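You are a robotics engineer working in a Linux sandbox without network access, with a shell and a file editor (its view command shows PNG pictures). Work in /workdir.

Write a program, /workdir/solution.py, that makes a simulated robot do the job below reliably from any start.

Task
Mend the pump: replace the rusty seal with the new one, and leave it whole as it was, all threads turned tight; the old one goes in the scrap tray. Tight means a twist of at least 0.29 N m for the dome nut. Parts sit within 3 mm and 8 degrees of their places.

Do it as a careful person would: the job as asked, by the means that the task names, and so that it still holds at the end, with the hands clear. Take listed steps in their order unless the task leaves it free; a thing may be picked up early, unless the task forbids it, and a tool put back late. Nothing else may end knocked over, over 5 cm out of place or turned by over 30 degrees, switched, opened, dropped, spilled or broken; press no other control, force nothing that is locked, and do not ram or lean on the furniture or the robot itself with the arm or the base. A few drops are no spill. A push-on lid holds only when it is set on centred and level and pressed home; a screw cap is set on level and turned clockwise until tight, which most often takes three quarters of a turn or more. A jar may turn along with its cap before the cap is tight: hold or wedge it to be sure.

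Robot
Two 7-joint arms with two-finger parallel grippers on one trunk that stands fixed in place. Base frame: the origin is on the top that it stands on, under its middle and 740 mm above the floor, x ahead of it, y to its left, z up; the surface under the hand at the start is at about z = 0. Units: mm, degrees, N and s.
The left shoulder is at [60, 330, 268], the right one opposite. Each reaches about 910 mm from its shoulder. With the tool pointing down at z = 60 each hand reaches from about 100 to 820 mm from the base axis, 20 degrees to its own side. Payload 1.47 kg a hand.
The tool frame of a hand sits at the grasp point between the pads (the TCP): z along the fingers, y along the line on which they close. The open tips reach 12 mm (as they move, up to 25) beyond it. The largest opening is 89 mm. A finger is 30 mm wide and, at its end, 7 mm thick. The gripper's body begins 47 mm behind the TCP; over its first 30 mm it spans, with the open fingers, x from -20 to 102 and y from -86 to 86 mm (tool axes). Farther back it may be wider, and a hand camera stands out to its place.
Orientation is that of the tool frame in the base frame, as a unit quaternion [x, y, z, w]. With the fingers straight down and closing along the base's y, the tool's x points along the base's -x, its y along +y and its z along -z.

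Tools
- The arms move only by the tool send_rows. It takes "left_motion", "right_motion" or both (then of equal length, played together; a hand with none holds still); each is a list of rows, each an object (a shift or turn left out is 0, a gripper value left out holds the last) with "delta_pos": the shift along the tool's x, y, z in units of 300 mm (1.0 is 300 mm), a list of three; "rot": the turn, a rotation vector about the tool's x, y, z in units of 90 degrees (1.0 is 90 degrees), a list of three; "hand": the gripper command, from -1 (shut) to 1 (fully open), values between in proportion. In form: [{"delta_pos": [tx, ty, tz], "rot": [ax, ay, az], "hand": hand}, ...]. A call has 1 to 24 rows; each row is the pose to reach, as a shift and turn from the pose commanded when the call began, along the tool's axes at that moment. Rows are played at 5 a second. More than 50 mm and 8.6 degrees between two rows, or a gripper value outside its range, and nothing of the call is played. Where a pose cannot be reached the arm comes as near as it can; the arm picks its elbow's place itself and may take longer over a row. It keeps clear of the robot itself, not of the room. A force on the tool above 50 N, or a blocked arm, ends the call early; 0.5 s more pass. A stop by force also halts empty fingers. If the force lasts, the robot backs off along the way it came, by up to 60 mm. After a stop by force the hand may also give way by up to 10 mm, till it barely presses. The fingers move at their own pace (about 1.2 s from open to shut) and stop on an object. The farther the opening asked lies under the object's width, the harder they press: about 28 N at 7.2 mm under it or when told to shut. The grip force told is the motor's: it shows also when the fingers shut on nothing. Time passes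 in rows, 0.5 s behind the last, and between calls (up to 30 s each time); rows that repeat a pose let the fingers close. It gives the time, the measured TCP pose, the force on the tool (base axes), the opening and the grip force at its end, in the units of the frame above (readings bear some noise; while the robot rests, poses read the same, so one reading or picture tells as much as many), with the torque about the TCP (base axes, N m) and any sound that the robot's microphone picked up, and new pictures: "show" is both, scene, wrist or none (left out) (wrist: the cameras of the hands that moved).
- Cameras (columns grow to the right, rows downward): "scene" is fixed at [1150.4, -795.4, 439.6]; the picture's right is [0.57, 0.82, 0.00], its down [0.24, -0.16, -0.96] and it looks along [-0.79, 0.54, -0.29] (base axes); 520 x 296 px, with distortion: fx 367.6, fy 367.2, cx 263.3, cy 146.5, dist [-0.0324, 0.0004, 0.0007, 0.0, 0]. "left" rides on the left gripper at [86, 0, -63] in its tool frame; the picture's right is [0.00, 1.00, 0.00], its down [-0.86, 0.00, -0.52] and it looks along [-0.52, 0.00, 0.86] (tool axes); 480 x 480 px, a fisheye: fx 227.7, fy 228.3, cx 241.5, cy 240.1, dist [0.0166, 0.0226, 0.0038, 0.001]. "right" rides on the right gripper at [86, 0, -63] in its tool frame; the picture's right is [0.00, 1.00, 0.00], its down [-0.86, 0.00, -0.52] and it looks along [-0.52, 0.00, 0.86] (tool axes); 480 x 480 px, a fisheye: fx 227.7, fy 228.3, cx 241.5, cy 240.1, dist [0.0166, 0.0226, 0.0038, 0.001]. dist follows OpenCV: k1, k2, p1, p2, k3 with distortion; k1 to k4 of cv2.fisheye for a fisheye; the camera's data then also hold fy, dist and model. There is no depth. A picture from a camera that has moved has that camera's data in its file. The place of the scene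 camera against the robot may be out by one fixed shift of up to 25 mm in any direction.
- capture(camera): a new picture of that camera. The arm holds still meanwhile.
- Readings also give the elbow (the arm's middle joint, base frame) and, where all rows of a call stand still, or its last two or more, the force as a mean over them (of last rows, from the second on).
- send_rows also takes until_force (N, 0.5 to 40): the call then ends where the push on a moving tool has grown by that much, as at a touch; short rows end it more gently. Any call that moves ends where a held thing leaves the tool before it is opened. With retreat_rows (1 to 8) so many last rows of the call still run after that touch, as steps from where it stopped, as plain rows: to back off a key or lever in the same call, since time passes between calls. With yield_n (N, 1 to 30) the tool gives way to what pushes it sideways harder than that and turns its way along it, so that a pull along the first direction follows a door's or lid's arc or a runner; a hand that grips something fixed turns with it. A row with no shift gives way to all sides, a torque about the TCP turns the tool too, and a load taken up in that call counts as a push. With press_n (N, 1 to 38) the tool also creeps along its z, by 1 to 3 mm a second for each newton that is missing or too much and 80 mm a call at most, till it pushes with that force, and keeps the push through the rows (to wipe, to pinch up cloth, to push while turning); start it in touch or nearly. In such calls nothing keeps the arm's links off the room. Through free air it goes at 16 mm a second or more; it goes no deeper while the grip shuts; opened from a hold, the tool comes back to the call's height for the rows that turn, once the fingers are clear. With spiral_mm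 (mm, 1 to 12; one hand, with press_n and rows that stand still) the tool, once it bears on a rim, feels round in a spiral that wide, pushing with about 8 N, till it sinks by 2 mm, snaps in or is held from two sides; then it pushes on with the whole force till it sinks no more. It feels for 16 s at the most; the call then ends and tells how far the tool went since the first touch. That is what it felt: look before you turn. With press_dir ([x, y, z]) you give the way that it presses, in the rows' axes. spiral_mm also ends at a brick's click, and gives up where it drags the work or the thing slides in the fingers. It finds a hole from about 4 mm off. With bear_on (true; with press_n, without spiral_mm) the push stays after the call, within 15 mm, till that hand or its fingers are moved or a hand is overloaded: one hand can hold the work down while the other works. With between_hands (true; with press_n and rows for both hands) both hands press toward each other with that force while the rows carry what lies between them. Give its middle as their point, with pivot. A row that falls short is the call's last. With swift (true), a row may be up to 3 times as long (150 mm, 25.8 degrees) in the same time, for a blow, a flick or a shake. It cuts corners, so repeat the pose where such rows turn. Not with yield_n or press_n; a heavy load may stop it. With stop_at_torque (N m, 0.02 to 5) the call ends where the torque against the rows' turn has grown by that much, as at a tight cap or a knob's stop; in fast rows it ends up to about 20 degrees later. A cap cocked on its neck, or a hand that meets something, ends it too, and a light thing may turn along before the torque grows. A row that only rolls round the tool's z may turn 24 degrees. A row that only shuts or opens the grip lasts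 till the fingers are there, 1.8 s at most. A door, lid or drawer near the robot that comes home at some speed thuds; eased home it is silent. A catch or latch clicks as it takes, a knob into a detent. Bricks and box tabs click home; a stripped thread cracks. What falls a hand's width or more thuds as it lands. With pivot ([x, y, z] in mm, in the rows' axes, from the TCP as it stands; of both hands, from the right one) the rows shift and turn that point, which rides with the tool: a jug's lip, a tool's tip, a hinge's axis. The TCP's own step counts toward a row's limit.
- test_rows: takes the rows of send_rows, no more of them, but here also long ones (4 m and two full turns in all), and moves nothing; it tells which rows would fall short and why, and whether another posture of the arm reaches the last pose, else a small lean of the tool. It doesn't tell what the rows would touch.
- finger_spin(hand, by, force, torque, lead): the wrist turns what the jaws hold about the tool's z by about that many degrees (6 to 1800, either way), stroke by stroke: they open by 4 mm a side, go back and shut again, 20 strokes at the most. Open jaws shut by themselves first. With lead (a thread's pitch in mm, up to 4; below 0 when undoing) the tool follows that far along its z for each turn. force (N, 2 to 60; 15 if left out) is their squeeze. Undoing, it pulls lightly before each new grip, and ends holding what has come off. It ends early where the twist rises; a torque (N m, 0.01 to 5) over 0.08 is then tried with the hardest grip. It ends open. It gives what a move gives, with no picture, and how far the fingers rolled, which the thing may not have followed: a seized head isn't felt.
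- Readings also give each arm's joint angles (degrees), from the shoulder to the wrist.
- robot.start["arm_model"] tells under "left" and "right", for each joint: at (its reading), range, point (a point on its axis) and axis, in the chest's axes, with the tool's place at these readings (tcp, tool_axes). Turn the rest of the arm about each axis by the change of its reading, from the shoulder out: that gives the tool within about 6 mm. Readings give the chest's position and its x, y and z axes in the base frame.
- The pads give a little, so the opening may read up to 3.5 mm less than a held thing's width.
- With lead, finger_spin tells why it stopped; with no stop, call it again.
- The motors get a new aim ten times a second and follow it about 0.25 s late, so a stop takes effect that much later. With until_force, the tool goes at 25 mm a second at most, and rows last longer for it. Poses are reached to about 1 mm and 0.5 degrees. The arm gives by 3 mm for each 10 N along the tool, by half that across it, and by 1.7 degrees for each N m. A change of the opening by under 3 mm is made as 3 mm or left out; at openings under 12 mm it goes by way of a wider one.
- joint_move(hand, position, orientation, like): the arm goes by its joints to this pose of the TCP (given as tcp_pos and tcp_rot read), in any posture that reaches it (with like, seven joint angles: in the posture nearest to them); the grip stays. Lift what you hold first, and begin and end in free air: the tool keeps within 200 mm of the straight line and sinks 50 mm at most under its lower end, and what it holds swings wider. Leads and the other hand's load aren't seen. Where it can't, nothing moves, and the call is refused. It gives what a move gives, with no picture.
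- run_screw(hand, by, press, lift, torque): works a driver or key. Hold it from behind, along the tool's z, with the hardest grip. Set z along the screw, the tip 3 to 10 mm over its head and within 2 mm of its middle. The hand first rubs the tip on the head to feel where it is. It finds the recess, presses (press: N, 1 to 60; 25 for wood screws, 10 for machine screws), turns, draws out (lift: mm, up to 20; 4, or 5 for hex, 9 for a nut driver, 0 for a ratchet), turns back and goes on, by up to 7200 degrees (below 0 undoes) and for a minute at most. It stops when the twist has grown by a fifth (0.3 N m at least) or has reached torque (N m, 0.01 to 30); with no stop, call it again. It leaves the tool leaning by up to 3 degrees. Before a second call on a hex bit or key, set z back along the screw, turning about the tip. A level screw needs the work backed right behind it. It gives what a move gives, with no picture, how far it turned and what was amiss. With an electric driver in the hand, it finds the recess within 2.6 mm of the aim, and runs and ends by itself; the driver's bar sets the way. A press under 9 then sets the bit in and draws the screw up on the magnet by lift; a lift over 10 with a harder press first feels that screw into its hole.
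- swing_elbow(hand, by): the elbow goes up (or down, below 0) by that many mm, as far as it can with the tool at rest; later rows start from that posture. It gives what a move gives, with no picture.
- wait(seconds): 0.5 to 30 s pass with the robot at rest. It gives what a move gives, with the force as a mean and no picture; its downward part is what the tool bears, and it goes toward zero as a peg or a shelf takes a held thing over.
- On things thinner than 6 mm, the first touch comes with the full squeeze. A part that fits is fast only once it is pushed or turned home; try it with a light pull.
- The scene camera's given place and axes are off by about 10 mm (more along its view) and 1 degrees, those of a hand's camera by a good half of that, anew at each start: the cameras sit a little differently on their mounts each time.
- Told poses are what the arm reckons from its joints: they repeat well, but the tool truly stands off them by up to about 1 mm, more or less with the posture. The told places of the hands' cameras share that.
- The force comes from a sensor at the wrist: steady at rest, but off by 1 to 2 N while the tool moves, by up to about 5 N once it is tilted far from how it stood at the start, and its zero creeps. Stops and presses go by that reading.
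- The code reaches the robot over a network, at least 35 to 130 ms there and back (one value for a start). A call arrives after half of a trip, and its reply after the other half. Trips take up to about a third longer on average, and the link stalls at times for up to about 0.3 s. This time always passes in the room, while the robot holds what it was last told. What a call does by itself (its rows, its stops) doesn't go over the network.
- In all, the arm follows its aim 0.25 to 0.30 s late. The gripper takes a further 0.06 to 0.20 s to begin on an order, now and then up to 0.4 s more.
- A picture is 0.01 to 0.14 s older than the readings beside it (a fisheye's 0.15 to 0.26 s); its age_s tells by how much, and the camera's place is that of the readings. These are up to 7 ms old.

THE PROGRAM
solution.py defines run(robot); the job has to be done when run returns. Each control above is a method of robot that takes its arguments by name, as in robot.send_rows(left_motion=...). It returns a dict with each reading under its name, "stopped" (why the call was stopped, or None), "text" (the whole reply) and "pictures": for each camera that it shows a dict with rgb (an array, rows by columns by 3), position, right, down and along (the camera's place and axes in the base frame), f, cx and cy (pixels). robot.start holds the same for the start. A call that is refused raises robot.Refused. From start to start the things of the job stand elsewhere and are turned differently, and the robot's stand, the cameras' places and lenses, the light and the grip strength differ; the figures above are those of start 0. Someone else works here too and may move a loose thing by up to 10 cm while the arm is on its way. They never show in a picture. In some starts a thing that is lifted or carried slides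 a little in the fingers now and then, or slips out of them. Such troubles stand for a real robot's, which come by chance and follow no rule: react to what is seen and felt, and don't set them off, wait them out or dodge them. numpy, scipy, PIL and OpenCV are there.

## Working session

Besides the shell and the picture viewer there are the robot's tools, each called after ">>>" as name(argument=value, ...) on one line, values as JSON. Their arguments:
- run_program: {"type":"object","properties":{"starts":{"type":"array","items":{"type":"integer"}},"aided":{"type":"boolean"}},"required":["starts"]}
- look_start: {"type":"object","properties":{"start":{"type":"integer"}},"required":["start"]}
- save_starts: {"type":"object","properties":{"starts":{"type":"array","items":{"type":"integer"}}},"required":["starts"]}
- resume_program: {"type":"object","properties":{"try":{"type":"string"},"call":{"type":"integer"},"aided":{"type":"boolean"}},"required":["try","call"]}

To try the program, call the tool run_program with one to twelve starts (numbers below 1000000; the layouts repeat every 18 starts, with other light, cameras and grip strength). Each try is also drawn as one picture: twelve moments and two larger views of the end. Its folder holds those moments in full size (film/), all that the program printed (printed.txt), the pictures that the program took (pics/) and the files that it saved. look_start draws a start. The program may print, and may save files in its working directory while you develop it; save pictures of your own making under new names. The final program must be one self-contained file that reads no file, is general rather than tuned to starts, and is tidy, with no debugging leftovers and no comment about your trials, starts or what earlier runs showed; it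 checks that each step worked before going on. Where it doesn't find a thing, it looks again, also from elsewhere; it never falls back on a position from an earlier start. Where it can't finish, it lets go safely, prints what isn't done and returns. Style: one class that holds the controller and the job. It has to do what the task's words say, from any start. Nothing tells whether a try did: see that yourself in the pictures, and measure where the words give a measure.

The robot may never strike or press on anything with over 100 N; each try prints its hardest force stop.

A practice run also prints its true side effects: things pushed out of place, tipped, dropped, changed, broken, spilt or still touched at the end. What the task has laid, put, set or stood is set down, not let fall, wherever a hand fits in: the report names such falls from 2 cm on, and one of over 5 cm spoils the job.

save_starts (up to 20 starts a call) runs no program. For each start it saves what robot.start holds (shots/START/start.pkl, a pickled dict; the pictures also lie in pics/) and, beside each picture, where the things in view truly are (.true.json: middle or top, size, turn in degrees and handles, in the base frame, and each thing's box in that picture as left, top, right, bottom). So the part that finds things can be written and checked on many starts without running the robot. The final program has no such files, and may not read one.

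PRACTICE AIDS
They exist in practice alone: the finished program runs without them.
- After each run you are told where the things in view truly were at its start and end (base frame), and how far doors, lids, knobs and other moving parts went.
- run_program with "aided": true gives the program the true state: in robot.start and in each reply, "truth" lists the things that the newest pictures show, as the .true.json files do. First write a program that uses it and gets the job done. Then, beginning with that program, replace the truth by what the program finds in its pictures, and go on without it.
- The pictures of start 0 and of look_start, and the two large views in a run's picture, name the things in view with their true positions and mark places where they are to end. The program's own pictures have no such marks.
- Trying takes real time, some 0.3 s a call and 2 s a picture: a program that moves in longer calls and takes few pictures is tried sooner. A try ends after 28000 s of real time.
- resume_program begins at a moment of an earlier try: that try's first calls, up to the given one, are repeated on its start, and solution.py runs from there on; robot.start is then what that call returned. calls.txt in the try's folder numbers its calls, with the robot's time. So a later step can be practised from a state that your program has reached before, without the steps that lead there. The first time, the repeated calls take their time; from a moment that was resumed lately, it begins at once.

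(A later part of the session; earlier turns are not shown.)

```bash
cd /workdir && cat src/c_motion.py src/d_eyes.py
```

```text
class PumpRepair:
    def __init__(self, robot):
        self.robot = robot
        self.now = robot.start
        self.hand = "left"
        self.aim = {}               # for each hand: commanded position, axes, yaw and lean
        self.lean = 0.0
        self.holding = None
        self.upright_lean = 0.0     # the lean at which what is held stands upright
        self.camera = {}            # for each hand: mount and white point
        self.axis = None
        self.pump_yaw = None        # heading of the terminal box
        self.first_survey = None
        self.bench = grid(WORKSPACE, 480, CELL)
        self.relief = None          # heights of what stands on the bench
        self.tray = None
        self.lies_at = {}
        self.as_found = {}          # for each seat: how proud its part stood before it was touched
        self.misses = []            # places and yaws of grasps that failed
        for hand in SHOULDER:
            self.resync(hand)

    # ---------------------------------------------------------------- moving

    def reading(self, name):
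        return np.array(self.now[f"{self.hand}_{name}"], float)

    @property
    def pos(self):
        return self.reading("tcp_pos")

    @property
    def width(self):
        return float(self.reading("gripper_width"))

    @property
    def twist(self):
        return float(self.reading("ft_torque")[2])

    @property
    def yaw(self):
        return self.aim[self.hand][2]

    def resync(self, hand=None):
        """Takes the measured pose for the commanded one."""
        hand = hand or self.hand
        pos = np.array(self.now[f"{hand}_tcp_pos"], float)
        axes = Rotation.from_quat(self.now[f"{hand}_tcp_rot"]).as_matrix()
        roll = self.now[f"{hand}_joint angles"][6] * (1 if hand == "right" else -1)
        near = heading(pos[:2] - SHOULDER[hand]) + 180 - roll
        yaw = near + wrap(heading(axes[:, 1]) - 90 - near)
        lean = np.degrees(np.arcsin(np.clip(axes[2, 0], -1, 1)))
        self.aim[hand] = (pos, axes, yaw, lean)

    def row(self, pos, yaw, lean, opening=None):
        origin, frame = self.aim[self.hand][:2]
        row = {"delta_pos": (frame.T @ (pos - origin) / 300).tolist(),
               "rot": (Rotation.from_matrix(frame.T @ tool_axes(yaw, lean)).as_rotvec(degrees=True) / 90).tolist()}
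        if opening is not None:
            row["hand"] = float(np.clip(2 * opening / WIDE_OPEN - 1, -1, 1))
        return row

    def reachable(self, tips, yaw, lean):
        """Whether the arm can bring the fingertips down to this place from above."""
        start, pos = self.aim[self.hand][0], tips - 24 * tool_axes(yaw, lean)[:, 2]
        above = pos + 80 * UP
        path = [((start + above) / 2, (self.yaw + yaw) / 2, 0), (above, yaw, 0), (above, yaw, lean), (pos, yaw, lean)]
        verdict = self.robot.test_rows(**{f"{self.hand}_motion": [self.row(*pose) for pose in path]})
        return "would fall short" not in verdict["text"]

    def play(self, path, opening=None, **guard):
        """Takes the hand through (position, yaw, lean) rows; True if a guard stopped it."""
        while path:
            rows = []
            while path and len(rows) < 24 and (not rows or abs(path[0][1] - self.yaw) < 165):
                pos, yaw, lean = path.pop(0)
                rows.append(self.row(pos, yaw, lean, opening))
            self.now = self.robot.send_rows(**{f"{self.hand}_motion": rows}, **guard)
            self.aim[self.hand] = (pos, tool_axes(yaw, lean), yaw, lean)
            stopped = self.now["stopped"]
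            if stopped or "out of reach" in self.now["text"]:
                self.resync()
            if not stopped:
                continue
            if "left the tool" in stopped and not self.holding:
                # empty fingers that spring apart under a push read like a lost grip
                return True
            if "left the tool" in stopped:
                self.lies_at[self.holding], self.holding = self.pos[:2], None
            if "asked" not in stopped:
                raise Setback(stopped)
            return True
        return False

    def move(self, pos=None, yaw=None, lean=None, speed=120.0, turn=7.5, settle=0, opening=None, **guard):
        """A straight move; above creeping speed it starts and ends softly."""
        pos0, _, yaw0, lean0 = self.aim[self.hand]
        pos = pos0 if pos is None else np.asarray(pos, float)
        yaw = yaw0 if yaw is None else yaw
        lean = self.lean = self.lean if lean is None else lean
        length = np.linalg.norm(pos - pos0)
        soft = speed > 25 and length > 10
        count = max(length / (speed / 5), np.hypot(yaw - yaw0, lean - lean0) / turn)
        count = max(np.ceil(count * (np.pi / 2 if soft else 1)), 1)
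        share = np.arange(1, count + 1) / count
        if soft:
            share = (1 - np.cos(np.pi * share)) / 2
        path = [(pos0 + s * (pos - pos0), yaw0 + s * (yaw - yaw0), lean0 + s * (lean - lean0)) for s in share]
        return self.play(path + path[-1:] * settle, opening, **guard)

    def shift(self, step, **options):
        return self.move(self.aim[self.hand][0] + step, **options)

    def home_in(self, pos):
        """Brings the hand, in free air, as close to a position as the arm allows."""
        for _ in range(4):
            self.move(pos, speed=50, settle=1)
            miss = pos - self.pos
            if np.hypot(*miss[:2]) < 0.4 and abs(miss[2]) < 0.7:
                return
            self.resync()
        if np.linalg.norm(miss) > 4:
            raise Setback("the arm fell short")

    def safe_height(self, points):
        """The TCP height at which the hand and its load pass over everything but the leaflet."""
        if self.axis is None:
            return 330.0
        return np.interp(distance(points, self.axis), [90, 140, 200, 240], [200, 150, 125, 80])

    def travel(self, xy, yaw=None, z=0.0, opening=None):
        """Rises, crosses the bench as low as is safe, and ends above xy; False if it falls short."""
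        speed = 110.0 if self.holding else 220.0
        self.resync()
        if self.lean:
            away = -tool_axes(self.yaw, self.lean)[:, 2] if self.lean < 0 else UP
            self.shift(70 * away, speed=speed / 2)
        start = at(self.pos, max(self.pos[2], self.safe_height(self.pos)))
        if self.lean or start[2] > self.pos[2] + 3:
            self.move(start, lean=0.0, speed=speed / 2)
        if self.reading("elbow")[2] < 350:
            self.now = self.robot.swing_elbow(hand=self.hand, by=200)
            self.resync()
        goal = at(xy, max(z, self.safe_height(xy)))
        yaw0, yaw = self.yaw, self.yaw if yaw is None else yaw
        line = start + np.linspace(0, 1, 200)[:, None] * (goal - start)
        line[:, 2] = np.maximum(line[:, 2], self.safe_height(line))
        arc = np.r_[0, np.cumsum(np.linalg.norm(np.diff(line, axis=0), axis=1) + 1e-6)]
        count = np.ceil(np.pi / 2 * max(arc[-1] / (speed / 5), abs(yaw - yaw0) / 7.5, 0.5))
        share = (1 - np.cos(np.pi * np.arange(1, count + 1) / count)) / 2
        self.play([(np.array([np.interp(s * arc[-1], arc, line[:, k]) for k in range(3)]),
                    yaw0 + s * (yaw - yaw0), 0.0) for s in share], opening)
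        return np.linalg.norm(self.pos - goal) < 8 and abs(wrap(self.measured_yaw() - yaw)) < 5

    def measured_yaw(self):
        return heading(Rotation.from_quat(self.reading("tcp_rot")).as_matrix()[:, 1]) - 90

    def rest(self):
        place = REST[self.hand]
        self.travel(place[:2], self.easy_yaw(place[:2]), place[2])

    def use(self, hand):
        """Hands the work to this arm; the other one moves out of its way."""
        if hand != self.hand:
            self.rest()
            self.hand = hand

    def middle_yaw(self, xy):
        """The yaw at which the wrist is in the middle of its range."""
        return heading(xy[:2] - SHOULDER[self.hand]) + 180.0

    def easy_yaw(self, xy, like=None, period=180.0):
        """A yaw that suits the wrist and keeps the elbow off the wall; with like, one of that kind."""
        best = self.middle_yaw(xy) - (50.0 if self.hand == "right" else 0.0)
        return best if like is None else best + wrap(like - best, period)

    def jaws(self, opening):
        """Moves the fingers and returns the opening that they come to."""
        self.holding = None
        self.shift(0.0, opening=opening, settle=1)
        for _ in range(3):
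            if abs(self.width - opening) < 2 or (opening == 0 and self.reading("gripper_force") > 15):
                break
            self.shift(0.0, settle=2)
        return self.width

    def touch(self, lowest, force=4.0):
        """Lowers the hand till it meets something, twice over; False if it gets down to lowest."""
        xy, last = self.aim[self.hand][0][:2], np.inf
        while self.move(at(xy, lowest), speed=10 if last < np.inf else 20, until_force=force):
            if last - self.pos[2] < 0.6:
                return True
            last = self.pos[2]
        return False

    def give(self, rise=0.0, yaw=None):
        """One small step in contact, giving way to what pushes the hand sideways."""
        self.shift(at(0.12 * self.reading("force"), rise), yaw=yaw, speed=25, settle=1)
        return self.reading("force")

    def relax(self):
        """Takes all strain off a hand that holds or touches something fixed."""
        for _ in range(10):
            force = self.reading("force")
            if np.linalg.norm(force) < 2.2 and abs(self.twist) < 0.12:
                return
            self.give(np.clip(0.3 * force[2], -6, 6), self.yaw + np.clip(1.5 * self.twist, -2, 2))

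    def push(self, force, lowest=0.0):
        """Presses down in small steps till this force moves the hand no further."""
        for _ in range(50):
            before, felt = self.pos[2], self.reading("force")[2]
            felt = self.give(-np.clip(0.4 * (force + 1.0 - felt), 0.0, 2.0))[2]
            if self.pos[2] < lowest or (felt > force and before - self.pos[2] < 0.15):
                return

    # ---------------------------------------------------------------- looking

    def look_from(self, xy, yaw, z=0.0):
        shoulder = SHOULDER[self.hand]
        xy = shoulder + (xy - shoulder) * min(REACH / distance(xy, shoulder), 1)
        self.travel(xy, yaw, z, opening=None if self.holding else WIDE_OPEN)
        self.shift(0.0, settle=1)
        picture = self.robot.capture(camera=self.hand)["pictures"][self.hand]
        return make_view(picture, *self.camera.get(self.hand, ()))

    def look_round_pump(self):
        middle = self.middle_yaw(self.axis)
        return [self.look_from(self.axis, middle + turn, z)
                for turn, z in ((135, 230), (45, 280), (-45, 230), (-135, 280))]

    def look_over_bench(self):
        return [self.look_from(xy, self.easy_yaw(xy), 330) for xy in LOOKOUTS]

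    def find_pump(self, views):
        """Roughly where the pump's axis is, or None."""
        points = self.bench + FLANGE_TOP * UP
        scores = [cv2.dilate(flange_score(view, points, CELL), ring(0, 12)) for view in views]
        score = blur(np.sort(scores, axis=0)[-2], 3)
        return points[peak(score)][:2] if score.max() > 0.08 else None

    def pump_height(self, points, axis=None):
        """The height of the whole pump at these points."""
        offset = points[..., :2] - (self.axis if axis is None else axis)
        radius = np.linalg.norm(offset, axis=-1)
        out, side = offset @ direction(self.pump_yaw), abs(offset @ direction(self.pump_yaw + 90))
        return np.select([radius < 11, radius < 29, radius < 56, (out > 0) & (out < 70) & (side < 25),
                          np.maximum(abs(out), side) < 76], [162.0, 142.0, 101.0, 78.0, PLATE_TOP], 0.0)

    def hidden(self, view, points, axis=None):
        """Whether the pump stands between the camera and these points, which are of one height."""
        return np.any([self.pump_height(toward(view.origin, points, z), axis) > z
                       for z in (45, 77, 100, 124, 141, 160) if z > points[..., 2].max() + 5], axis=0)

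    def colours(self, view, points):
        """What the view shows of these points; NaN where they are hidden or seen too flat."""
        colour = sample(view, points)
        colour[self.hidden(view, points) | (distance(points, view.origin) > 1.7 * view.origin[2])] = np.nan
        return colour

    def calibrate(self):
        """Fits the camera's mount and the pump's pose to the flange's holes and the plate's bolts."""
        self.camera.pop(self.hand, None)
        views = self.look_round_pump()
        points = grid(at(self.axis, FLANGE_TOP), 100, 1.0)
        near = distance(points, self.axis) < 35
        middles = [points[peak(np.where(near, flange_score(view, points, 1.0), -np.inf))][:2] for view in views]
        if self.pump_yaw is None:
            self.pump_yaw = self.find_pump_yaw(views, middles)
        marks = []
        for view, middle in zip(views, middles):
            for corner in range(45, 360, 90):
                for radius, z, size, window in ((HOLE_RADIUS, FLANGE_TOP, -2.5, 4), (BOLT_RADIUS, BOLT_TOP, 5, 10)):
                    point = at(middle + radius * direction(self.pump_yaw + corner), z)
                    pixel, contrast = find_mark(view, point, size, window)
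                    if contrast > 0.08 and not self.hidden(view, point, middle):
                        marks.append((view, corner, radius, z, pixel))

        def errors(guess):
            mount, axis, yaw = guess[:6], guess[6:8], guess[8]
            pixels = [project(remount(view, mount), at(axis + radius * direction(yaw + corner), z)) - pixel
                      for view, corner, radius, z, pixel in marks]
            return np.r_[np.ravel(pixels), mount / [20, 20, 20, 2, 2, 2]]

        fit = least_squares(errors, np.r_[np.zeros(6), np.mean(middles, 0), self.pump_yaw],
                            loss="soft_l1", f_scale=0.5)
        if np.sum(np.hypot(*fit.fun[:-6].reshape(-1, 2).T) < 1.2) < 10:
            raise Setback("the pump's bolts and holes are not to be made out")
        if self.first_survey is None:
            self.axis, self.pump_yaw = fit.x[6:8], fit.x[8]
        views = [remount(view, fit.x[:6]) for view in views]
        self.camera[self.hand] = fit.x[:6], self.white_point(views)
        return [make_view(view.picture, *self.camera[self.hand]) for view in views]

    def find_pump_yaw(self, views, middles):
        """The flange's holes lie on the plate's diagonals, the blue terminal box between two of them."""
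        def around(radius, z, angles):
            return np.array([sample(view, np.c_[middle + radius * direction(angles), np.full(len(angles), z)][None])[0]
                             for view, middle in zip(views, middles)])

        grey = np.nan_to_num(around(HOLE_RADIUS, FLANGE_TOP, np.arange(-10, 370)).mean(-1))
        dips = (np.minimum(grey[:, 4:-16], grey[:, 16:-4]) - grey[:, 10:-10]).clip(0, 0.5)
        sides = np.argmax(dips.reshape(-1, 90).sum(0)) + np.arange(45, 360, 90)
        return float(sides[np.argmin(np.nan_to_num(warmth(around(63, 78, sides))).sum(0))] % 360)

    def white_point(self, views):
        """From the pump's white disc, trimmed so that the bench has its usual hue."""
        def typical(inner, outer, z):
            points = grid(at(self.axis, z), outer, CELL)
            within = ring(inner, outer) > 0
            return median_seen(np.vstack([self.colours(view, points)[within] for view in views]))

        white = typical(34, 42, 100)
        white -= white.mean()
        red, green, blue = np.exp(typical(110, 160, 0) - white)
        return white + [0, np.log(green / (blue + WOOD_HUE * (red - blue))), 0]

    def get_bearings(self):
        """Finds the pump, calibrates the right camera on it and maps the bench."""
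        self.axis = self.find_pump([make_view(self.robot.start["pictures"][hand]) for hand in SHOULDER])
        self.use("right")
        if self.axis is None or self.pump_yaw is not None:
            self.axis = self.pump_yaw = None
            self.axis = self.find_pump(self.look_over_bench() + [self.look_from(WORKSPACE[:2], self.yaw)])
        if self.axis is None:
            raise Setback("the pump is not in sight")
        views = self.calibrate() + self.look_over_bench()
        self.map_bench(views)
        seal = self.spot(NEW_SEAL, views)
        if seal is not None:
            self.lies_at[NEW_SEAL] = seal[:2]
            self.relief[(distance(self.bench, seal) < 38) & (self.relief == CLUTTER_TOP)] = 0
        self.first_survey = views

    def map_bench(self, views):
        """Sorts the bench into bare wood, the spares board, the tray, the leaflet and other clutter."""
        layers = np.array([self.colours(view, self.bench) for view in views])
        colour, warm = mean_seen(layers), np.fmax.reduce(warmth(layers))
        light = colour[..., 1] - np.median(colour[warm > 0.4][:, 1])
        # what stands off the bench looks different from each side
        detail = [grey - blur(np.nan_to_num(grey), 5) / np.maximum(blur(np.isfinite(grey), 5), 0.01)
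                  for grey in layers[..., 1]]
        raised = blur(np.nan_to_num(np.fmax.reduce(detail) - np.fmin.reduce(detail)), 2) > 0.35
        wood = (warm > 0.24) & (abs(hue(colour) - WOOD_HUE) < 0.15) & (light + warm > 0.1)
        clutter = without_slivers(~without_slivers(wood, 6) | raised, 6)
        white = closed(without_slivers((warm < 0.2) & (light > -0.3), 10), 60)
        pump = self.pump_height(self.bench)
        relief = np.maximum(CLUTTER_TOP * clutter, np.minimum(2 * depth_inside(white), 270))
        relief[depth_inside(pump == 0) < 8] = 0
        board, self.tray = self.find_board(views), self.find_tray(views)
        if board is not None:
            relief[self.beyond(board) < 0] = BOARD_TOP
        if self.tray is not None:
            relief[self.beyond(self.tray) < -14] = TRAY_FLOOR
        for post, radius in ((np.zeros(2), 50), (SHOULDER["left"], 85), (SHOULDER["right"], 85)):
            relief[distance(self.bench, post) < radius] = 300
        self.relief = np.float32(np.where(pump > 0, pump, relief))

    def beyond(self, box):
        """How far each place on the bench lies outside a box."""
        offset = self.bench[..., :2] - box.middle
        return np.maximum(*(abs(offset @ direction(box.yaw + 90 * k)) - box.size[k] / 2 for k in (0, 1)))

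    def find_box(self, mask, least, most):
        """The rectangle round the largest patch of the mask, if its area is as expected."""
        _, labels, stats, _ = cv2.connectedComponentsWithStats(np.uint8(mask))
        areas = stats[1:, cv2.CC_STAT_AREA] * CELL ** 2
        if not len(areas) or not least < areas.max() < most:
            return None
        middle, size, yaw = cv2.minAreaRect(np.float32(self.bench[labels == 1 + areas.argmax()][:, :2]))
        return Box(np.array(middle), size, yaw)

    def find_board(self, views):
        colour = mean_seen([self.colours(view, self.bench + BOARD_TOP * UP) for view in views])
        pale = (warmth(colour) > 0.15) & (warmth(colour) < 0.55) & (hue(colour) > WOOD_HUE + 0.035)
        pale &= colour[..., 1] > np.median(colour[warmth(colour) > 0.35][:, 1])
        return self.find_box(without_slivers(blur(pale, 1.5) > 0.5, 14), 12000, 36000)

    def find_tray(self, views):
        colour = median_seen([self.colours(view, self.bench + TRAY_RIM * UP) for view in views])
        red = (warmth(colour) > 0.4) & (hue(colour) < 0.25)
        return self.find_box(closed(without_slivers(red, 4), 20), 6000, 26000)

    def spot(self, part, views, near=None, before=None):
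        """The middle of the best blob of the part's colour and size, or None.

        With before, views from the same poses, only what has changed since then counts."""
        radius = part.width / 2
        area = self.bench if near is None else grid(at(near, 0), 170, CELL)
        best, found = 0.22, None
        for level in (0, PLATE_TOP, FLANGE_TOP + 3) if before else (0, PLATE_TOP):
            points = area + (level + part.height / 2) * UP
            total, count = 0.0, 0.0
            for view, earlier in zip(views, before or views):
                colour = self.colours(view, points)
                like = likeness(part, colour)
                if part in (OLD_SEAL, NEW_SEAL):
                    like = np.maximum(like, 0.65 * carbon(colour))
                if before:
                    like = like * changed(colour, self.colours(earlier, points))
                share = mean_over(np.isfinite(like), ring(0, 0.9 * radius))
                like = np.nan_to_num(like)
                inside = mean_over(like, ring(0, 0.9 * radius)) / np.maximum(share, 0.5)
                beside = cv2.dilate(blur(like, 2), ring(radius + 16, radius + 19))
                total, count = total + (share > 0.5) * (inside - beside), count + (share > 0.5)
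            ground = self.pump_height(points)
            possible = ground > 90 if level > 90 else (ground < 90) & (self.height_at(points) < 100)
            for other, xy in self.lies_at.items():
                possible &= (other is part) | (distance(points, xy) > other.width / 2)
            if part is NUT and not before:
                possible &= ground == 0
            score = blur(np.where(possible, total / (count + 0.7), 0), 1)
            if near is not None:
                score *= ramp(distance(points, near), 300, 30)
            if score.max() > best:
                best, found = score.max(), points[peak(score)]
        return found

    def fit_pose(self, part, views, rough):
        """Matches a model of the part, standing and lying; returns its middle and its own up, or None."""
        floors = [FLANGE_TOP + 3] if rough[2] > FLANGE_TOP else [0, PLATE_TOP]
        poses = [(floor + resting_height(part, tilt), Rotation.from_euler("ZY", (yaw, tilt), degrees=True).as_matrix())
                 for floor in floors for tilt in part.tilts
                 for yaw in range(0, 360 if tilt % 180 else 60 if part is NUT else 10, 10)]
        centre = rough
        for reach in (22, 6):
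            plane, around = grid(centre, part.width / 2 + reach + 35, FINE), grid(at(centre, 0), reach, FINE)
            seen = [appearance(part, self.colours(view, plane)) for view in views]
            bolts = np.min([distance(around, self.axis + BOLT_RADIUS * direction(self.pump_yaw + corner))
                            for corner in range(45, 360, 90)], axis=0) < 10
            fits = []
            for z, axes in poses:
                places = np.array([around + (z + rise) * UP for rise in (-2, 0, 2, 4)])
                score = np.where(bolts, -np.inf, 0.0)
                for view, layers in zip(views, seen):
                    model = render(part, at(centre, z), axes, view.origin, centre[2])
                    match = sum(cv2.filter2D(layers[..., k], -1, model[..., k] / np.linalg.norm(model[..., k]))
                                for k in (0, 1))
                    cells = np.rint((toward(view.origin, places, centre[2]) - plane[0, 0]) / FINE)
                    cells = cells.astype(int).clip(0, len(plane) - 1)
                    score = score + match[cells[..., 0], cells[..., 1]] / len(views)
                fits.append((score.max(), places[peak(score)], axes[:, 2]))
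            score, centre, up = max(fits, key=lambda fit: fit[0])
        self.score = score
        return (centre, up) if score > 0.1 * part.width else None

    def close_up(self, part, xy):
        """Looks at a place from two sides, with the arm that suits it."""
        self.use("right" if distance(xy, SHOULDER["right"]) > 315 else "left")
        if self.hand not in self.camera:
            self.calibrate()
        yaw = self.grasps(part, at(xy, part.height / 2), UP, range(-100, 101, 10), (0.0, -15.0))[0].yaw
        return [self.look_from(xy, yaw + turn) for turn in (-45, 45)]

    def clues(self, part):
        """Yields places where the part seems to be, each with two close views of it."""
        xy = self.lies_at.pop(part, self.axis)
        if distance(xy, self.axis) > 100:
            views = self.close_up(part, xy)
            rough = self.spot(part, views, near=xy)
            if rough is not None:
                yield rough, views if distance(rough, xy) < 30 else self.close_up(part, rough[:2])
            if part is IMPELLER:
                # on its rim it only mirrors the bench, and is known by its shape alone
                yield at(xy, part.width / 2), views
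        self.use("right")
        survey = self.look_round_pump() + self.look_over_bench()
        for before in (self.first_survey, None):
            rough = self.spot(part, survey, before=before)
            if rough is not None:
                yield rough, self.close_up(part, rough[:2])

    def locate(self, part):
        """The part's middle and its own up."""
        for rough, views in self.clues(part):
            pose = self.fit_pose(part, views, rough)
            if pose is not None:
                self.lies_at[part] = pose[0][:2]
                return pose
        raise Setback(f"the {part.name} is not in sight")

    # ---------------------------------------------------------------- planning

    def height_at(self, points, layer=None):
        layer = self.relief if layer is None else layer
        cells = np.clip(np.rint((points[..., :2] - self.bench[0, 0, :2]) / CELL).astype(int), 0, len(layer) - 1)
        return layer[cells[..., 0], cells[..., 1]]

    def surroundings(self, part):
        """The relief with the other loose parts on it."""
        relief = self.relief.copy()
        for other, xy in self.lies_at.items():
            if other is not part:
                relief[(distance(self.bench, xy) < other.width / 2 + 3) & (relief < CLUTTER_TOP)] = CLUTTER_TOP
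        return relief

    def room(self, part):
        """For each place: how much more room there is than the right hand needs to turn about the part."""
        relief = self.surroundings(part)
        level = depth_inside(relief == 0) + depth_inside(relief == BOARD_TOP)
        return np.min([level - part.opening / 2 - 12, depth_inside(relief < 60) - 135,
                       REACH - distance(self.bench, SHOULDER["right"])], axis=0)

    def free_spot(self, part):
        """A roomy place on the bare bench, near the pump and well away from the bench's edge."""
        handy = ((distance(self.bench, SHOULDER[self.hand]) < REACH - 50) & (self.relief == 0)
                 & (distance(self.bench, SHOULDER["right"]) > 330))
        inland = depth_inside(~without_slivers(self.relief == CLUTTER_TOP, 60))
        room = np.minimum(self.room(part), 60 - part.opening / 2)
        score = (np.minimum(5 * room - 40, 0.6 * room) + 0.3 * np.minimum(inland, 150)
                 - 0.04 * distance(self.bench, self.axis))
        return self.bench[peak(np.where(handy, score, -np.inf))][:2]

    def grasps(self, part, centre, up, turns, leans):
        """Places, yaws and leans for the hand; first those that keep it clearest of its surroundings."""
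        relief = blur(cv2.dilate(self.surroundings(part), ring(0, 2)), 1.5)
        shape, floor = hand_shape(part), max(centre[2] - part.height / 2, 0)

        def cost(aside, yaw, lean):
            axes = tool_axes(yaw, lean)
            points = tips_at(centre[:2] + aside * direction(yaw), floor + 2, lean) + shape @ axes.T
            overlap = np.maximum(self.height_at(points, relief) - points[:, 2], 0).sum()
            wrist = centre - (330 if lean < 0 else 90) * axes[:, 2]
            stretch = max(distance(wrist, SHOULDER[self.hand]) - REACH, 0)
            shallow = (FINGER_HALF - aside) * abs(np.sin(np.radians(lean)))
            askew = abs(np.sin(np.radians(2 * (yaw - heading(up))))) * (abs(up[2]) < 0.5)
            tried = sum(distance(xy, centre) < 20 and abs(wrap(yaw - failed, 180)) < 25 for xy, failed in self.misses)
            return (overlap + 5 * stretch + 60 * tried + 20 * askew + 3 * shallow + 0.3 * abs(aside)
                    + 0.02 * abs(yaw - self.easy_yaw(centre)))

        ranked = sorted(min((cost(aside, yaw, lean), aside, yaw, lean) for aside in (0, -5, 5, -10, 10))
                        for yaw in self.middle_yaw(centre) + np.array(turns) for lean in leans)
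        return [Grasp(centre + at(aside * direction(yaw), 0), yaw, lean, cost) for cost, aside, yaw, lean in ranked]

    def best_grasp(self, part, centre, up=UP, turns=range(-150, 151, 10), leans=(0.0, -8.0, -15.0, BACK_LEAN, 35.0)):
        """The best of the grasps that the arm can reach; the cost is infinite if there is none."""
        floor = max(centre[2] - part.height / 2, 0)
        grasps = self.grasps(part, centre, up, turns, leans)
        for grasp in grasps[:25]:
            if self.reachable(tips_at(grasp.place, floor, grasp.lean), grasp.yaw, grasp.lean):
                return grasp
        return grasps[0]._replace(cost=np.inf)
```

```bash
cd /workdir && cat src/e_job.py
```

```text
    # ---------------------------------------------------------------- loose parts

    def grip(self, part, squarely=True):
        width = self.jaws(0)
        if not (part.width - 3 if squarely else 13) < width < part.width + (3.7 if squarely else 7):
            self.jaws(part.opening)
            if width < 10:
                self.lies_at.pop(part, None)
            raise Setback(f"the jaws shut to {width:.0f} mm, not on the {part.name}")
        self.holding = part

    def reach_for(self, part, centre, yaw, lean=0.0, squarely=True):
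        """Lowers the open fingers beside a loose part and shuts them just above what it stands on."""
        along = tool_axes(yaw, lean)[:, 2]
        bottom = max(centre[2] - part.height / 2, 0)
        goal = centre + along * ((tips_at(centre, bottom + 1, lean)[2] - centre[2]) / along[2] - tip_reach(part.width))
        growth = -along[2] * (tip_reach(part.width) - tip_reach(part.opening))
        above = goal + 12 * UP
        entry = above + along * max(self.safe_height(centre) - above[2], 40) / along[2]
        self.misses.append((centre[:2], yaw))
        if not self.travel(entry[:2], yaw, entry[2], part.opening):
            raise Setback(f"the arm does not reach the {part.name}")
        self.jaws(part.opening)
        if lean:
            self.move(entry, lean=lean)
        if self.move(above, speed=40, until_force=8):
            self.move(above, speed=20, until_force=5)
        self.touch(max(goal[2] - growth - 16, goal[2] - growth - bottom - 4))
        level = self.pos[2] + growth + 0.9
        if level - goal[2] > part.height - 5:
            raise Setback(f"the fingers came down on something at the {part.name}")
        self.home_in(at(goal, level))
        self.grip(part, squarely)
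        self.upright_lean = lean
        self.misses.pop()

    def set_down(self, xy, yaw, floor=0.0):
        """Stands what is held at xy, feeling for the floor, and lets go of it."""
        part, lean = self.holding, self.upright_lean
        goal = tips_at(xy, floor, lean) - tool_axes(yaw, lean)[:, 2] * tip_reach(self.width)
        self.travel(goal[:2], yaw)
        if lean:
            self.move(lean=lean)
        self.move(goal + 28 * UP, speed=60)
        if not self.touch(goal[2] - 8):
            raise Setback(f"found nothing to set the {part.name} on")
        self.shift(0.7 * UP)
        self.jaws(max(self.width + 14, part.width + 8))
        self.lies_at[part] = xy
        self.shift(35 * UP, speed=60)

    def park(self):
        """Sets what is held down in a clear place."""
        part = self.holding
        centre = at(self.free_spot(part), part.height / 2)
        # leaning straight away from the shoulder brings the wrist down, leaning sideways the elbow
        turns = (-50, -40, -30, 30, 40, 50) if self.upright_lean > 0 else range(-100, 101, 10)
        self.set_down(centre[:2], self.best_grasp(part, centre, UP, turns, [self.upright_lean]).yaw)

    def park_lying(self, up):
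        """Sets down a part that lay on its side with this up, turned so that it can be tipped over next."""
        centre = at(self.free_spot(self.holding), self.holding.height / 2)
        handy = self.best_grasp(self.holding, centre, UP, range(-120, 121, 10), [BACK_LEAN]).yaw
        middle = self.middle_yaw(centre)
        self.set_down(centre[:2], middle + np.clip(wrap(self.yaw + handy - heading(up) - 180 - middle), -150, 150))

    def tipping_grasp(self, part, centre, up):
        """A grasp that leans back, with the top of a lying part toward the camera; None if there is no room."""
        turns = [wrap(heading(up) + 180 - self.middle_yaw(centre))] if up[2] > -0.5 else range(-150, 151, 10)
        grasp = self.best_grasp(part, centre, up, turns, [BACK_LEAN])
        return grasp if grasp.cost < 45 and abs(turns[0]) < 160 else None

    def move_to_clear_place(self, part, centre, up):
        """Where it can, the hand tips a fallen part toward upright on the way; returns the part's new up."""
        tipping = self.tipping_grasp(part, centre, up) if up[2] < 0.5 else None
        place, yaw, lean, _ = tipping or self.best_grasp(part, centre, up)
        self.reach_for(part, place, yaw, lean, squarely=False)
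        if tipping:
            self.upright_lean = 62.0 if part is IMPELLER and up[2] < -0.5 else 50.0
        if tipping or abs(up[2]) > 0.5:
            self.park()
        else:
            self.park_lying(up)
        return tool_axes(self.yaw, self.lean) @ tool_axes(yaw, lean).T @ up

    def stand_ready(self, part):
        """Sees to it that the part stands upright where the right hand has room; returns its middle."""
        expected = UP
        for _ in range(7):
            centre, up = self.locate(part)
            # the impeller on its rim looks alike from both sides; the rusty seal may go either way up
            if (part is IMPELLER and abs(up[2]) < 0.5 and up @ expected < -0.5) or (part is OLD_SEAL and up[2] < -0.5):
                up = -up
            if up[2] > 0.95 and self.hand == "right" and self.height_at(centre, self.room(part)) > 0:
                return at(centre, self.height_at(centre) + part.height / 2)
            expected = self.move_to_clear_place(part, centre, up)
        raise Setback(f"could not stand the {part.name} in a clear place")

    def take(self, part):
        """Ends with the part in the right hand, centred by grips from several sides."""
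        centre = self.stand_ready(part)
        yaw = self.easy_yaw(centre)
        first, *others = (60, -60, 0) if part is NUT else (45, -45)
        self.reach_for(part, centre, yaw + first)
        grasp = self.pos
        for turn in others:
            self.jaws(part.width + 12)
            self.move(yaw=yaw + turn, turn=15)
            self.home_in(grasp)
            self.grip(part)

    # ---------------------------------------------------------------- at the shaft

    def over_pump(self, opening=None, yaw=None):
        self.use("right")
        if not self.travel(self.axis, self.easy_yaw(self.axis) if yaw is None else yaw, opening=opening):
            raise Setback("the arm does not reach the pump")

    def feel_height(self, part, press=0.0, gap=17.0):
        """How far the part's top stands above its right height; far below 0 if it is not there.

        It is felt with a fingertip on each side of the shaft, the nut with the fingers shut."""
        gap = 0.0 if part is NUT else gap
        self.over_pump(gap)
        self.jaws(gap)
        self.home_in(at(self.axis, 195))
        right = part.seat + part.height + tip_reach(gap)
        if self.touch(right - 7) and press:
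            self.push(press)
        proud = self.pos[2] - right
        self.relax()
        self.move(at(self.axis, 200), speed=60)
        return proud - self.as_found.get(part.seat, 0.0)

    def close_on_shaft(self, part, proud=0.0):
        """Grips a part on the shaft by two of its flats."""
        self.over_pump(part.opening, self.easy_yaw(self.axis, self.pump_yaw + 90, part.facet))
        self.jaws(part.opening)
        level = part.seat + proud + part.bite + tip_reach(part.width)
        self.home_in(at(self.axis, 195))
        if self.touch(level, force=6):
            raise Setback(f"the fingers met something above the {part.name}")
        self.home_in(at(self.axis, level))
        self.grip(part)
        self.upright_lean = 0.0
        self.relax()
        self.find_flats(part)

    def regrip(self, part, yaw):
        level = self.pos[2]
        self.jaws(part.width + 11)
        self.move(at(self.axis, level), yaw)
        self.grip(part)
        self.relax()

    def find_flats(self, part):
        """Turns the grip till the jaws lie on two flats, going by their opening."""
        way, corners = 1, part.width / np.cos(np.radians(part.facet / 2))
        for _ in range(5):
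            width = self.width
            if width < part.width + 0.45:
                return
            off = part.facet / 2 - np.degrees(np.arccos(min((width + 0.1) / corners, 1.0)))
            self.regrip(part, self.yaw + way * off)
            if self.width > width - 0.2:
                way = -way

    def feel_axis(self):
        """Each grip on the nut draws the hand onto a line through the shaft; they cross on its axis."""
        yaw, lines, offsets = self.yaw, [], []
        for turn in (60, -60, 0):
            self.regrip(NUT, yaw + turn)
            lines.append(direction(yaw + turn + 90))
            offsets.append(lines[-1] @ self.pos[:2])
        self.axis = np.linalg.lstsq(lines, offsets, rcond=None)[0]

    def wring(self, way):
        """Turns the gripped nut a little (way 1: undoing); returns the twists that it met."""
        twists = []
        for _ in range(8):
            self.give(yaw=self.yaw + 2 * way)
            twists.append(-way * self.twist)
        return twists

    def spin(self, by, **options):
        self.now = self.robot.finger_spin(hand=self.hand, by=by, force=30, lead=np.sign(by) * PITCH, **options)
        self.resync()
        self.holding = NUT if abs(self.width - NUT.width) < 3 else None
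        if not self.now["stopped"]:
            self.home_in(at(self.axis, self.pos[2]))
            return False
        return True

    def unscrew(self, proud):
        self.close_on_shaft(NUT, proud)
        self.feel_axis()
        for _ in range(5):
            if self.wring(1)[-1] < 0.17 and self.width < NUT.width + 0.8:
                break
            self.regrip(NUT, self.yaw - 16)
            self.find_flats(NUT)
        else:
            raise Setback("the dome nut will not come loose")
        if not any(self.spin(-720) for _ in range(5)) or "come off" not in self.now["text"] or not self.holding:
            raise Setback("the dome nut did not come off in the fingers")

    def draw_off(self, part, proud):
        """Pulls a pressed-on part straight up off the shaft."""
        self.close_on_shaft(part, proud)
        clear = self.pos[2] + KEY_TOP - part.seat - proud + 3
        for _ in range(70):
            pull = -self.reading("force")[2]
            if self.pos[2] > clear and pull < 5:
                break
            if pull > 41:
                raise Setback(f"the {part.name} sits too fast")
            self.give(1.5 if pull < 30 else 1.0)
        self.move(at(self.pos, 200), speed=30)

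    def thread_on(self, part, yaw=None):
        """Lowers a held ring over the stud, feeling round for it if it lands on top."""
        self.over_pump(yaw=yaw)
        hang = tip_reach(part.width) + 0.9
        for offset in [(0, 0), *(r * direction(a) for r in (1.3, 2.6) for a in (0, 180, 60, 240, 120, 300))]:
            self.home_in(at(self.axis + offset, STUD_TOP + hang + 9))
            self.touch(KEY_TOP + hang - 4)
            if self.pos[2] - hang < STUD_TOP - 3:
                return hang
        raise Setback(f"the {part.name} does not go over the stud")

    def seek_key(self, last_yaw):
        """Turns the impeller under a light push till its flats take hold of the shaft's."""
        while self.yaw < last_yaw:
            self.give(np.clip(0.35 * (self.reading("force")[2] - 5.5), -1.5, 1.5), self.yaw + 2.5)
            if self.twist < -0.25:
                self.give(yaw=self.yaw - 3.5 + 1.7 * self.twist)
                return
        raise Setback("the impeller did not find its key")

    def start_thread(self):
        """Sets the held nut on the stud and turns it till a light pull shows that it has caught."""
        self.over_pump(yaw=self.easy_yaw(self.axis) + 90)
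        self.home_in(at(self.axis, 190))
        self.touch(168)
        self.give(-1.0)
        for _ in range(6):
            self.move(yaw=self.yaw - 30, turn=15)
            self.give(np.clip(0.35 * (self.reading("force")[2] - 4), -1.5, 1.5))
        self.relax()
        pull = max(-self.give(1.0)[2] for _ in range(3))
        self.relax()
        if pull < 3:
            raise Setback("the nut did not catch the thread")

    def release_on_shaft(self):
        part = self.holding
        self.relax()
        self.jaws(part.opening)
        self.lies_at.pop(part, None)
        self.move(at(self.axis, 200), speed=60)

    # ---------------------------------------------------------------- the job

    def take_off(self, part):
        """Ends with the part off the shaft, and the rusty seal in the tray."""
        proud = self.feel_height(part)
        self.as_found.setdefault(part.seat, proud if abs(proud) < 2 else 0.0)
        if proud > -4:
            if part is NUT:
                self.unscrew(proud)
            else:
                self.draw_off(part, proud)
        elif part is OLD_SEAL:
            self.take(part)
        else:
            self.stand_ready(part)
            return
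        if part is OLD_SEAL:
            self.scrap()
        else:
            self.park()
        if self.feel_height(part) > -4:
            raise Setback(f"the {part.name} is still on the shaft")

    def look_at_tray(self):
        """Returns two views of the tray, which is sought over the whole bench if it has gone."""
        for _ in range(2):
            if self.tray is not None:
                xy, yaw = self.tray.middle, self.easy_yaw(self.tray.middle)
                views = [self.look_from(xy + 30 * direction(yaw + turn), yaw + turn, 170) for turn in (-30, 30)]
                self.tray = self.find_tray(views)
                if self.tray is not None:
                    return views
            self.tray = self.find_tray(self.look_over_bench())
        raise Setback("the scrap tray is not in sight")

    def scrap(self):
        self.look_at_tray()
        xy, _, sides = self.tray
        self.set_down(xy, self.easy_yaw(xy, sides, 90), TRAY_FLOOR)
        views = self.look_at_tray()
        seal = self.spot(OLD_SEAL, views, near=xy)
        if seal is None or self.height_at(seal, self.beyond(self.tray)) > -12:
            raise Setback("the rusty seal is not in the tray")

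    def press_on(self, part):
        """Fits the new seal or the impeller; what the grip cannot push home, the fingertips do."""
        if self.feel_height(part) < -4:
            self.take(part)
            first = self.easy_yaw(self.axis) - (90 if part is IMPELLER else 0)
            hang = self.thread_on(part, first)
            if part is IMPELLER:
                self.seek_key(first + 200)
            self.push(28, lowest=part.seat + hang + 0.3)
            self.release_on_shaft()
        proud = self.feel_height(part, 25)
        for press in (31, 37):
            if proud > 0.8:
                # the closer together the fingertips are, the harder they can push
                proud = self.feel_height(part, press, gap=12.0 if part is IMPELLER else 16.0)
        if abs(proud) <= 1.2:
            return
        if proud > 0:
            self.draw_off(part, proud)
        raise Setback(f"the {part.name} stood {proud:.1f} mm off its seat")

    def screw_on(self, part):
        proud = self.feel_height(part)
        if proud < -4:
            self.take(part)
            self.start_thread()
        else:
            self.close_on_shaft(part, proud)
        if not any(self.spin(720, torque=0.4) for _ in range(5)):
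            raise Setback("the nut did not come to a stop")
        self.jaws(part.opening)
        proud = self.feel_height(part)
        if proud > 1.5:
            self.unscrew(proud)
        if abs(proud) > 1.5:
            raise Setback(f"the nut stood {proud:.1f} mm off its seat")
        self.close_on_shaft(part)
        twist = max(self.wring(-1))
        self.release_on_shaft()
        if twist < TIGHT:
            raise Setback(f"the nut holds only {twist:.2f} N m")

    def let_go(self):
        """Frees the hand after a setback: what is loose is parked, what is fast stays where it is."""
        self.resync()
        if self.holding:
            if distance(self.pos, self.axis) < 10 and self.pos[2] < 195:
                self.relax()
                if self.move(at(self.pos, 200), speed=10, until_force=6):
                    self.release_on_shaft()
            if self.holding:
                self.park()
        elif self.width > 5 and self.reading("gripper_force") > 15:
            self.jaws(self.width + 12)
        self.travel(self.pos[:2])

    def persist(self, step, *parts):
        """Tries a step several times; True once it has worked."""
        for attempt in range(ATTEMPTS):
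            try:
                if attempt:
                    self.let_go()
                step(*parts)
                return True
            except (Setback, self.robot.Refused) as trouble:
                print(f"Setback: {trouble}")
        return False

    def run(self):
        steps = [("find the pump", self.get_bearings),
                 ("take off the dome nut", self.take_off, NUT),
                 ("take off the impeller", self.take_off, IMPELLER),
                 ("scrap the rusty seal", self.take_off, OLD_SEAL),
                 ("fit the new seal", self.press_on, NEW_SEAL),
                 ("fit the impeller", self.press_on, IMPELLER),
                 ("screw the dome nut tight", self.screw_on, NUT)]
        while steps and self.persist(*steps[0][1:]):
            steps.pop(0)
        if not self.persist(self.let_go):
            self.jaws(WIDE_OPEN)
        self.persist(self.rest)
        print("Not done: " + ", ".join(step[0] for step in steps) if steps else "The pump is mended.")


def run(robot):
    PumpRepair(robot).run()
```

```bash
cd /workdir && ls; cat tr.sh; cat dev/log.py; ls -d */ | head -50; ls runs 2>/dev/null | tail -20
```

```text
__pycache__
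build.sh
core.py
dev
geo.py
mont.py
old
ov0a.png
ov0b.png
ov1a.png
ov1b.png
ov2a.png
ov2b.png
pics
runs
shots
solution.py
src
start0
tmp.png
tr.sh
#!/bin/bash
# tr.sh run from to
awk -v a=$2 -v b=$3 '$1+0>=a && $1+0<=b' runs/$1/trace.txt | sed 's/send_r //' | cut -c1-${4:-110}


import pickle, traceback, time
np.set_printoptions(precision=1,suppress=True,linewidth=200)
class Spy:
    def __init__(s,robot): s.r=robot; s.start=robot.start; s.Refused=robot.Refused; s.pics=[]; s.truth={}; s.n=0; s.tag=''; s.trace=open('trace.txt','w'); s.emin=999; s.zmin=999; s.note('start',{},robot.start)
    def note(s,name,kw,o):
        for t in o.get('truth') or []: s.truth[t['name'] if 'centre' in t else t['name']+' top']=t
        if o.get('pictures'): s.pics.append(dict(n=s.n,tag=s.tag,pictures=o['pictures'],truth=o.get('truth'),now=s.__dict__.get('now')))
        if 't' in o:
            s.now={k:v for k,v in o.items() if k not in('pictures','truth','text')}
            h='left' if 'left_motion' in kw else 'right'
            x=[l for l in o['text'].split('\n') if not l.startswith(('left_','right_','chest','right joints','left joints','t:','stops so','hardest')) and 'changed by as much' not in l]
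            R=Rotation.from_quat(o[h+'_tcp_rot']).as_matrix()
            yaw=heading(R[:,1])-90
            e=o[h+'_elbow']; s.emin=min(s.emin,(e[0]+e[1])*.707); s.zmin=min(s.zmin,e[2])
            print(s.n,o['t'],name[:6],h[0],o[h+'_tcp_pos'],'y%.0f'%(yaw%360),'F',o[h+'_force'],'Tz',o[h+'_ft_torque'][2],'w',o[h+'_gripper_width'],'e%.0f/%.0f'%((e[0]+e[1])*.707,e[2]),'l%.0f'%np.degrees(np.arcsin(np.clip(R[2,0],-1,1))),'U' if o['stopped'] else '',*x,file=s.trace)
            if x and name not in('start','finger_spin'): print('   !',s.n,*[l[:110] for l in x])
    def __getattr__(s,name):
        def f(**kw):
            o=getattr(s.r,name)(**kw)
            if name=='test_rows':
                print('#  test',o['text'][:120].replace('\n',' '),file=s.trace); return o
            s.n+=1; s.note(name,kw,o); return o
        return f
class Logged(PumpRepair):
    def T(s,name):
        t=s.robot.truth.get(name)
        return (t['centre'],t['yaw'],t['tilt']) if t else ''
    def say(s,*a,loud=True):
        if loud: print(s.robot.n,'t%.0f'%s.now['t'],*a)
        print('#',*a,file=s.robot.trace)
    def persist(s,step,*parts):
        s.say('STEP',step.__name__,*[p.name for p in parts]); s.robot.tag=step.__name__
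        return super().persist(step,*parts)
    def get_bearings(s):
        super().get_bearings(); s.say('axis',s.axis,'yaw %.1f'%s.pump_yaw,s.T('coolant pump'),'seal',s.lies_at.get(NEW_SEAL),'tray',s.tray and s.tray.middle)
    def locate(s,part):
        s.robot.tag='locate '+part.name
        c,up=super().locate(part); s.say("locate",part.name,s.hand,c,up,"%.1f"%s.score,s.T(part.name)); return c,up
    def feel_height(s,part,press=0.,**k):
        p=super().feel_height(part,press,**k); s.say('proud',part.name,'%.1f'%p,press,loud=p>-6); return p
    def wring(s,way):
        t=super().wring(way); s.say('wring',way,np.round(t,2).tolist(),s.width); return t
    def feel_axis(s):
        super().feel_axis(); s.say('axis',s.axis)
    def set_down(s,xy,yaw,floor=0.):
        s.say('set_down',s.holding.name,xy,'%.0f'%yaw,s.upright_lean); super().set_down(xy,yaw,floor)
    def reach_for(s,part,centre,yaw,lean=0.,squarely=True):
        s.say('reach',part.name,centre,'%.0f'%yaw,lean,loud=not squarely); super().reach_for(part,centre,yaw,lean,squarely); s.say('w',s.width,s.pos,loud=not squarely)
    def main(s): s.run()
def run(robot):
    spy=Spy(robot); a=globals().get('Scenario',Logged)(spy)
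    try: a.main()
    except Exception: print(traceback.format_exc())
    finally:
        print('elbow min %.0f z %.0f'%(spy.emin,spy.zmin),'t',spy.now['t'],'calls',spy.n,'cpu %.0f'%time.process_time())
        with open('pics.pkl','wb') as f: pickle.dump(spy.pics,f)
        spy.trace.close()
__pycache__/
dev/
old/
pics/
runs/
shots/
src/
start0/
018_start2
018_start7
019_start0
020_start2
021_start7
022_start7
023_start7
024_start7
025_start7
026_start10
026_start12
026_start13
026_start14
026_start4
026_start5
027_start4
028_start4
029_start4
030_start4
031_start4
```

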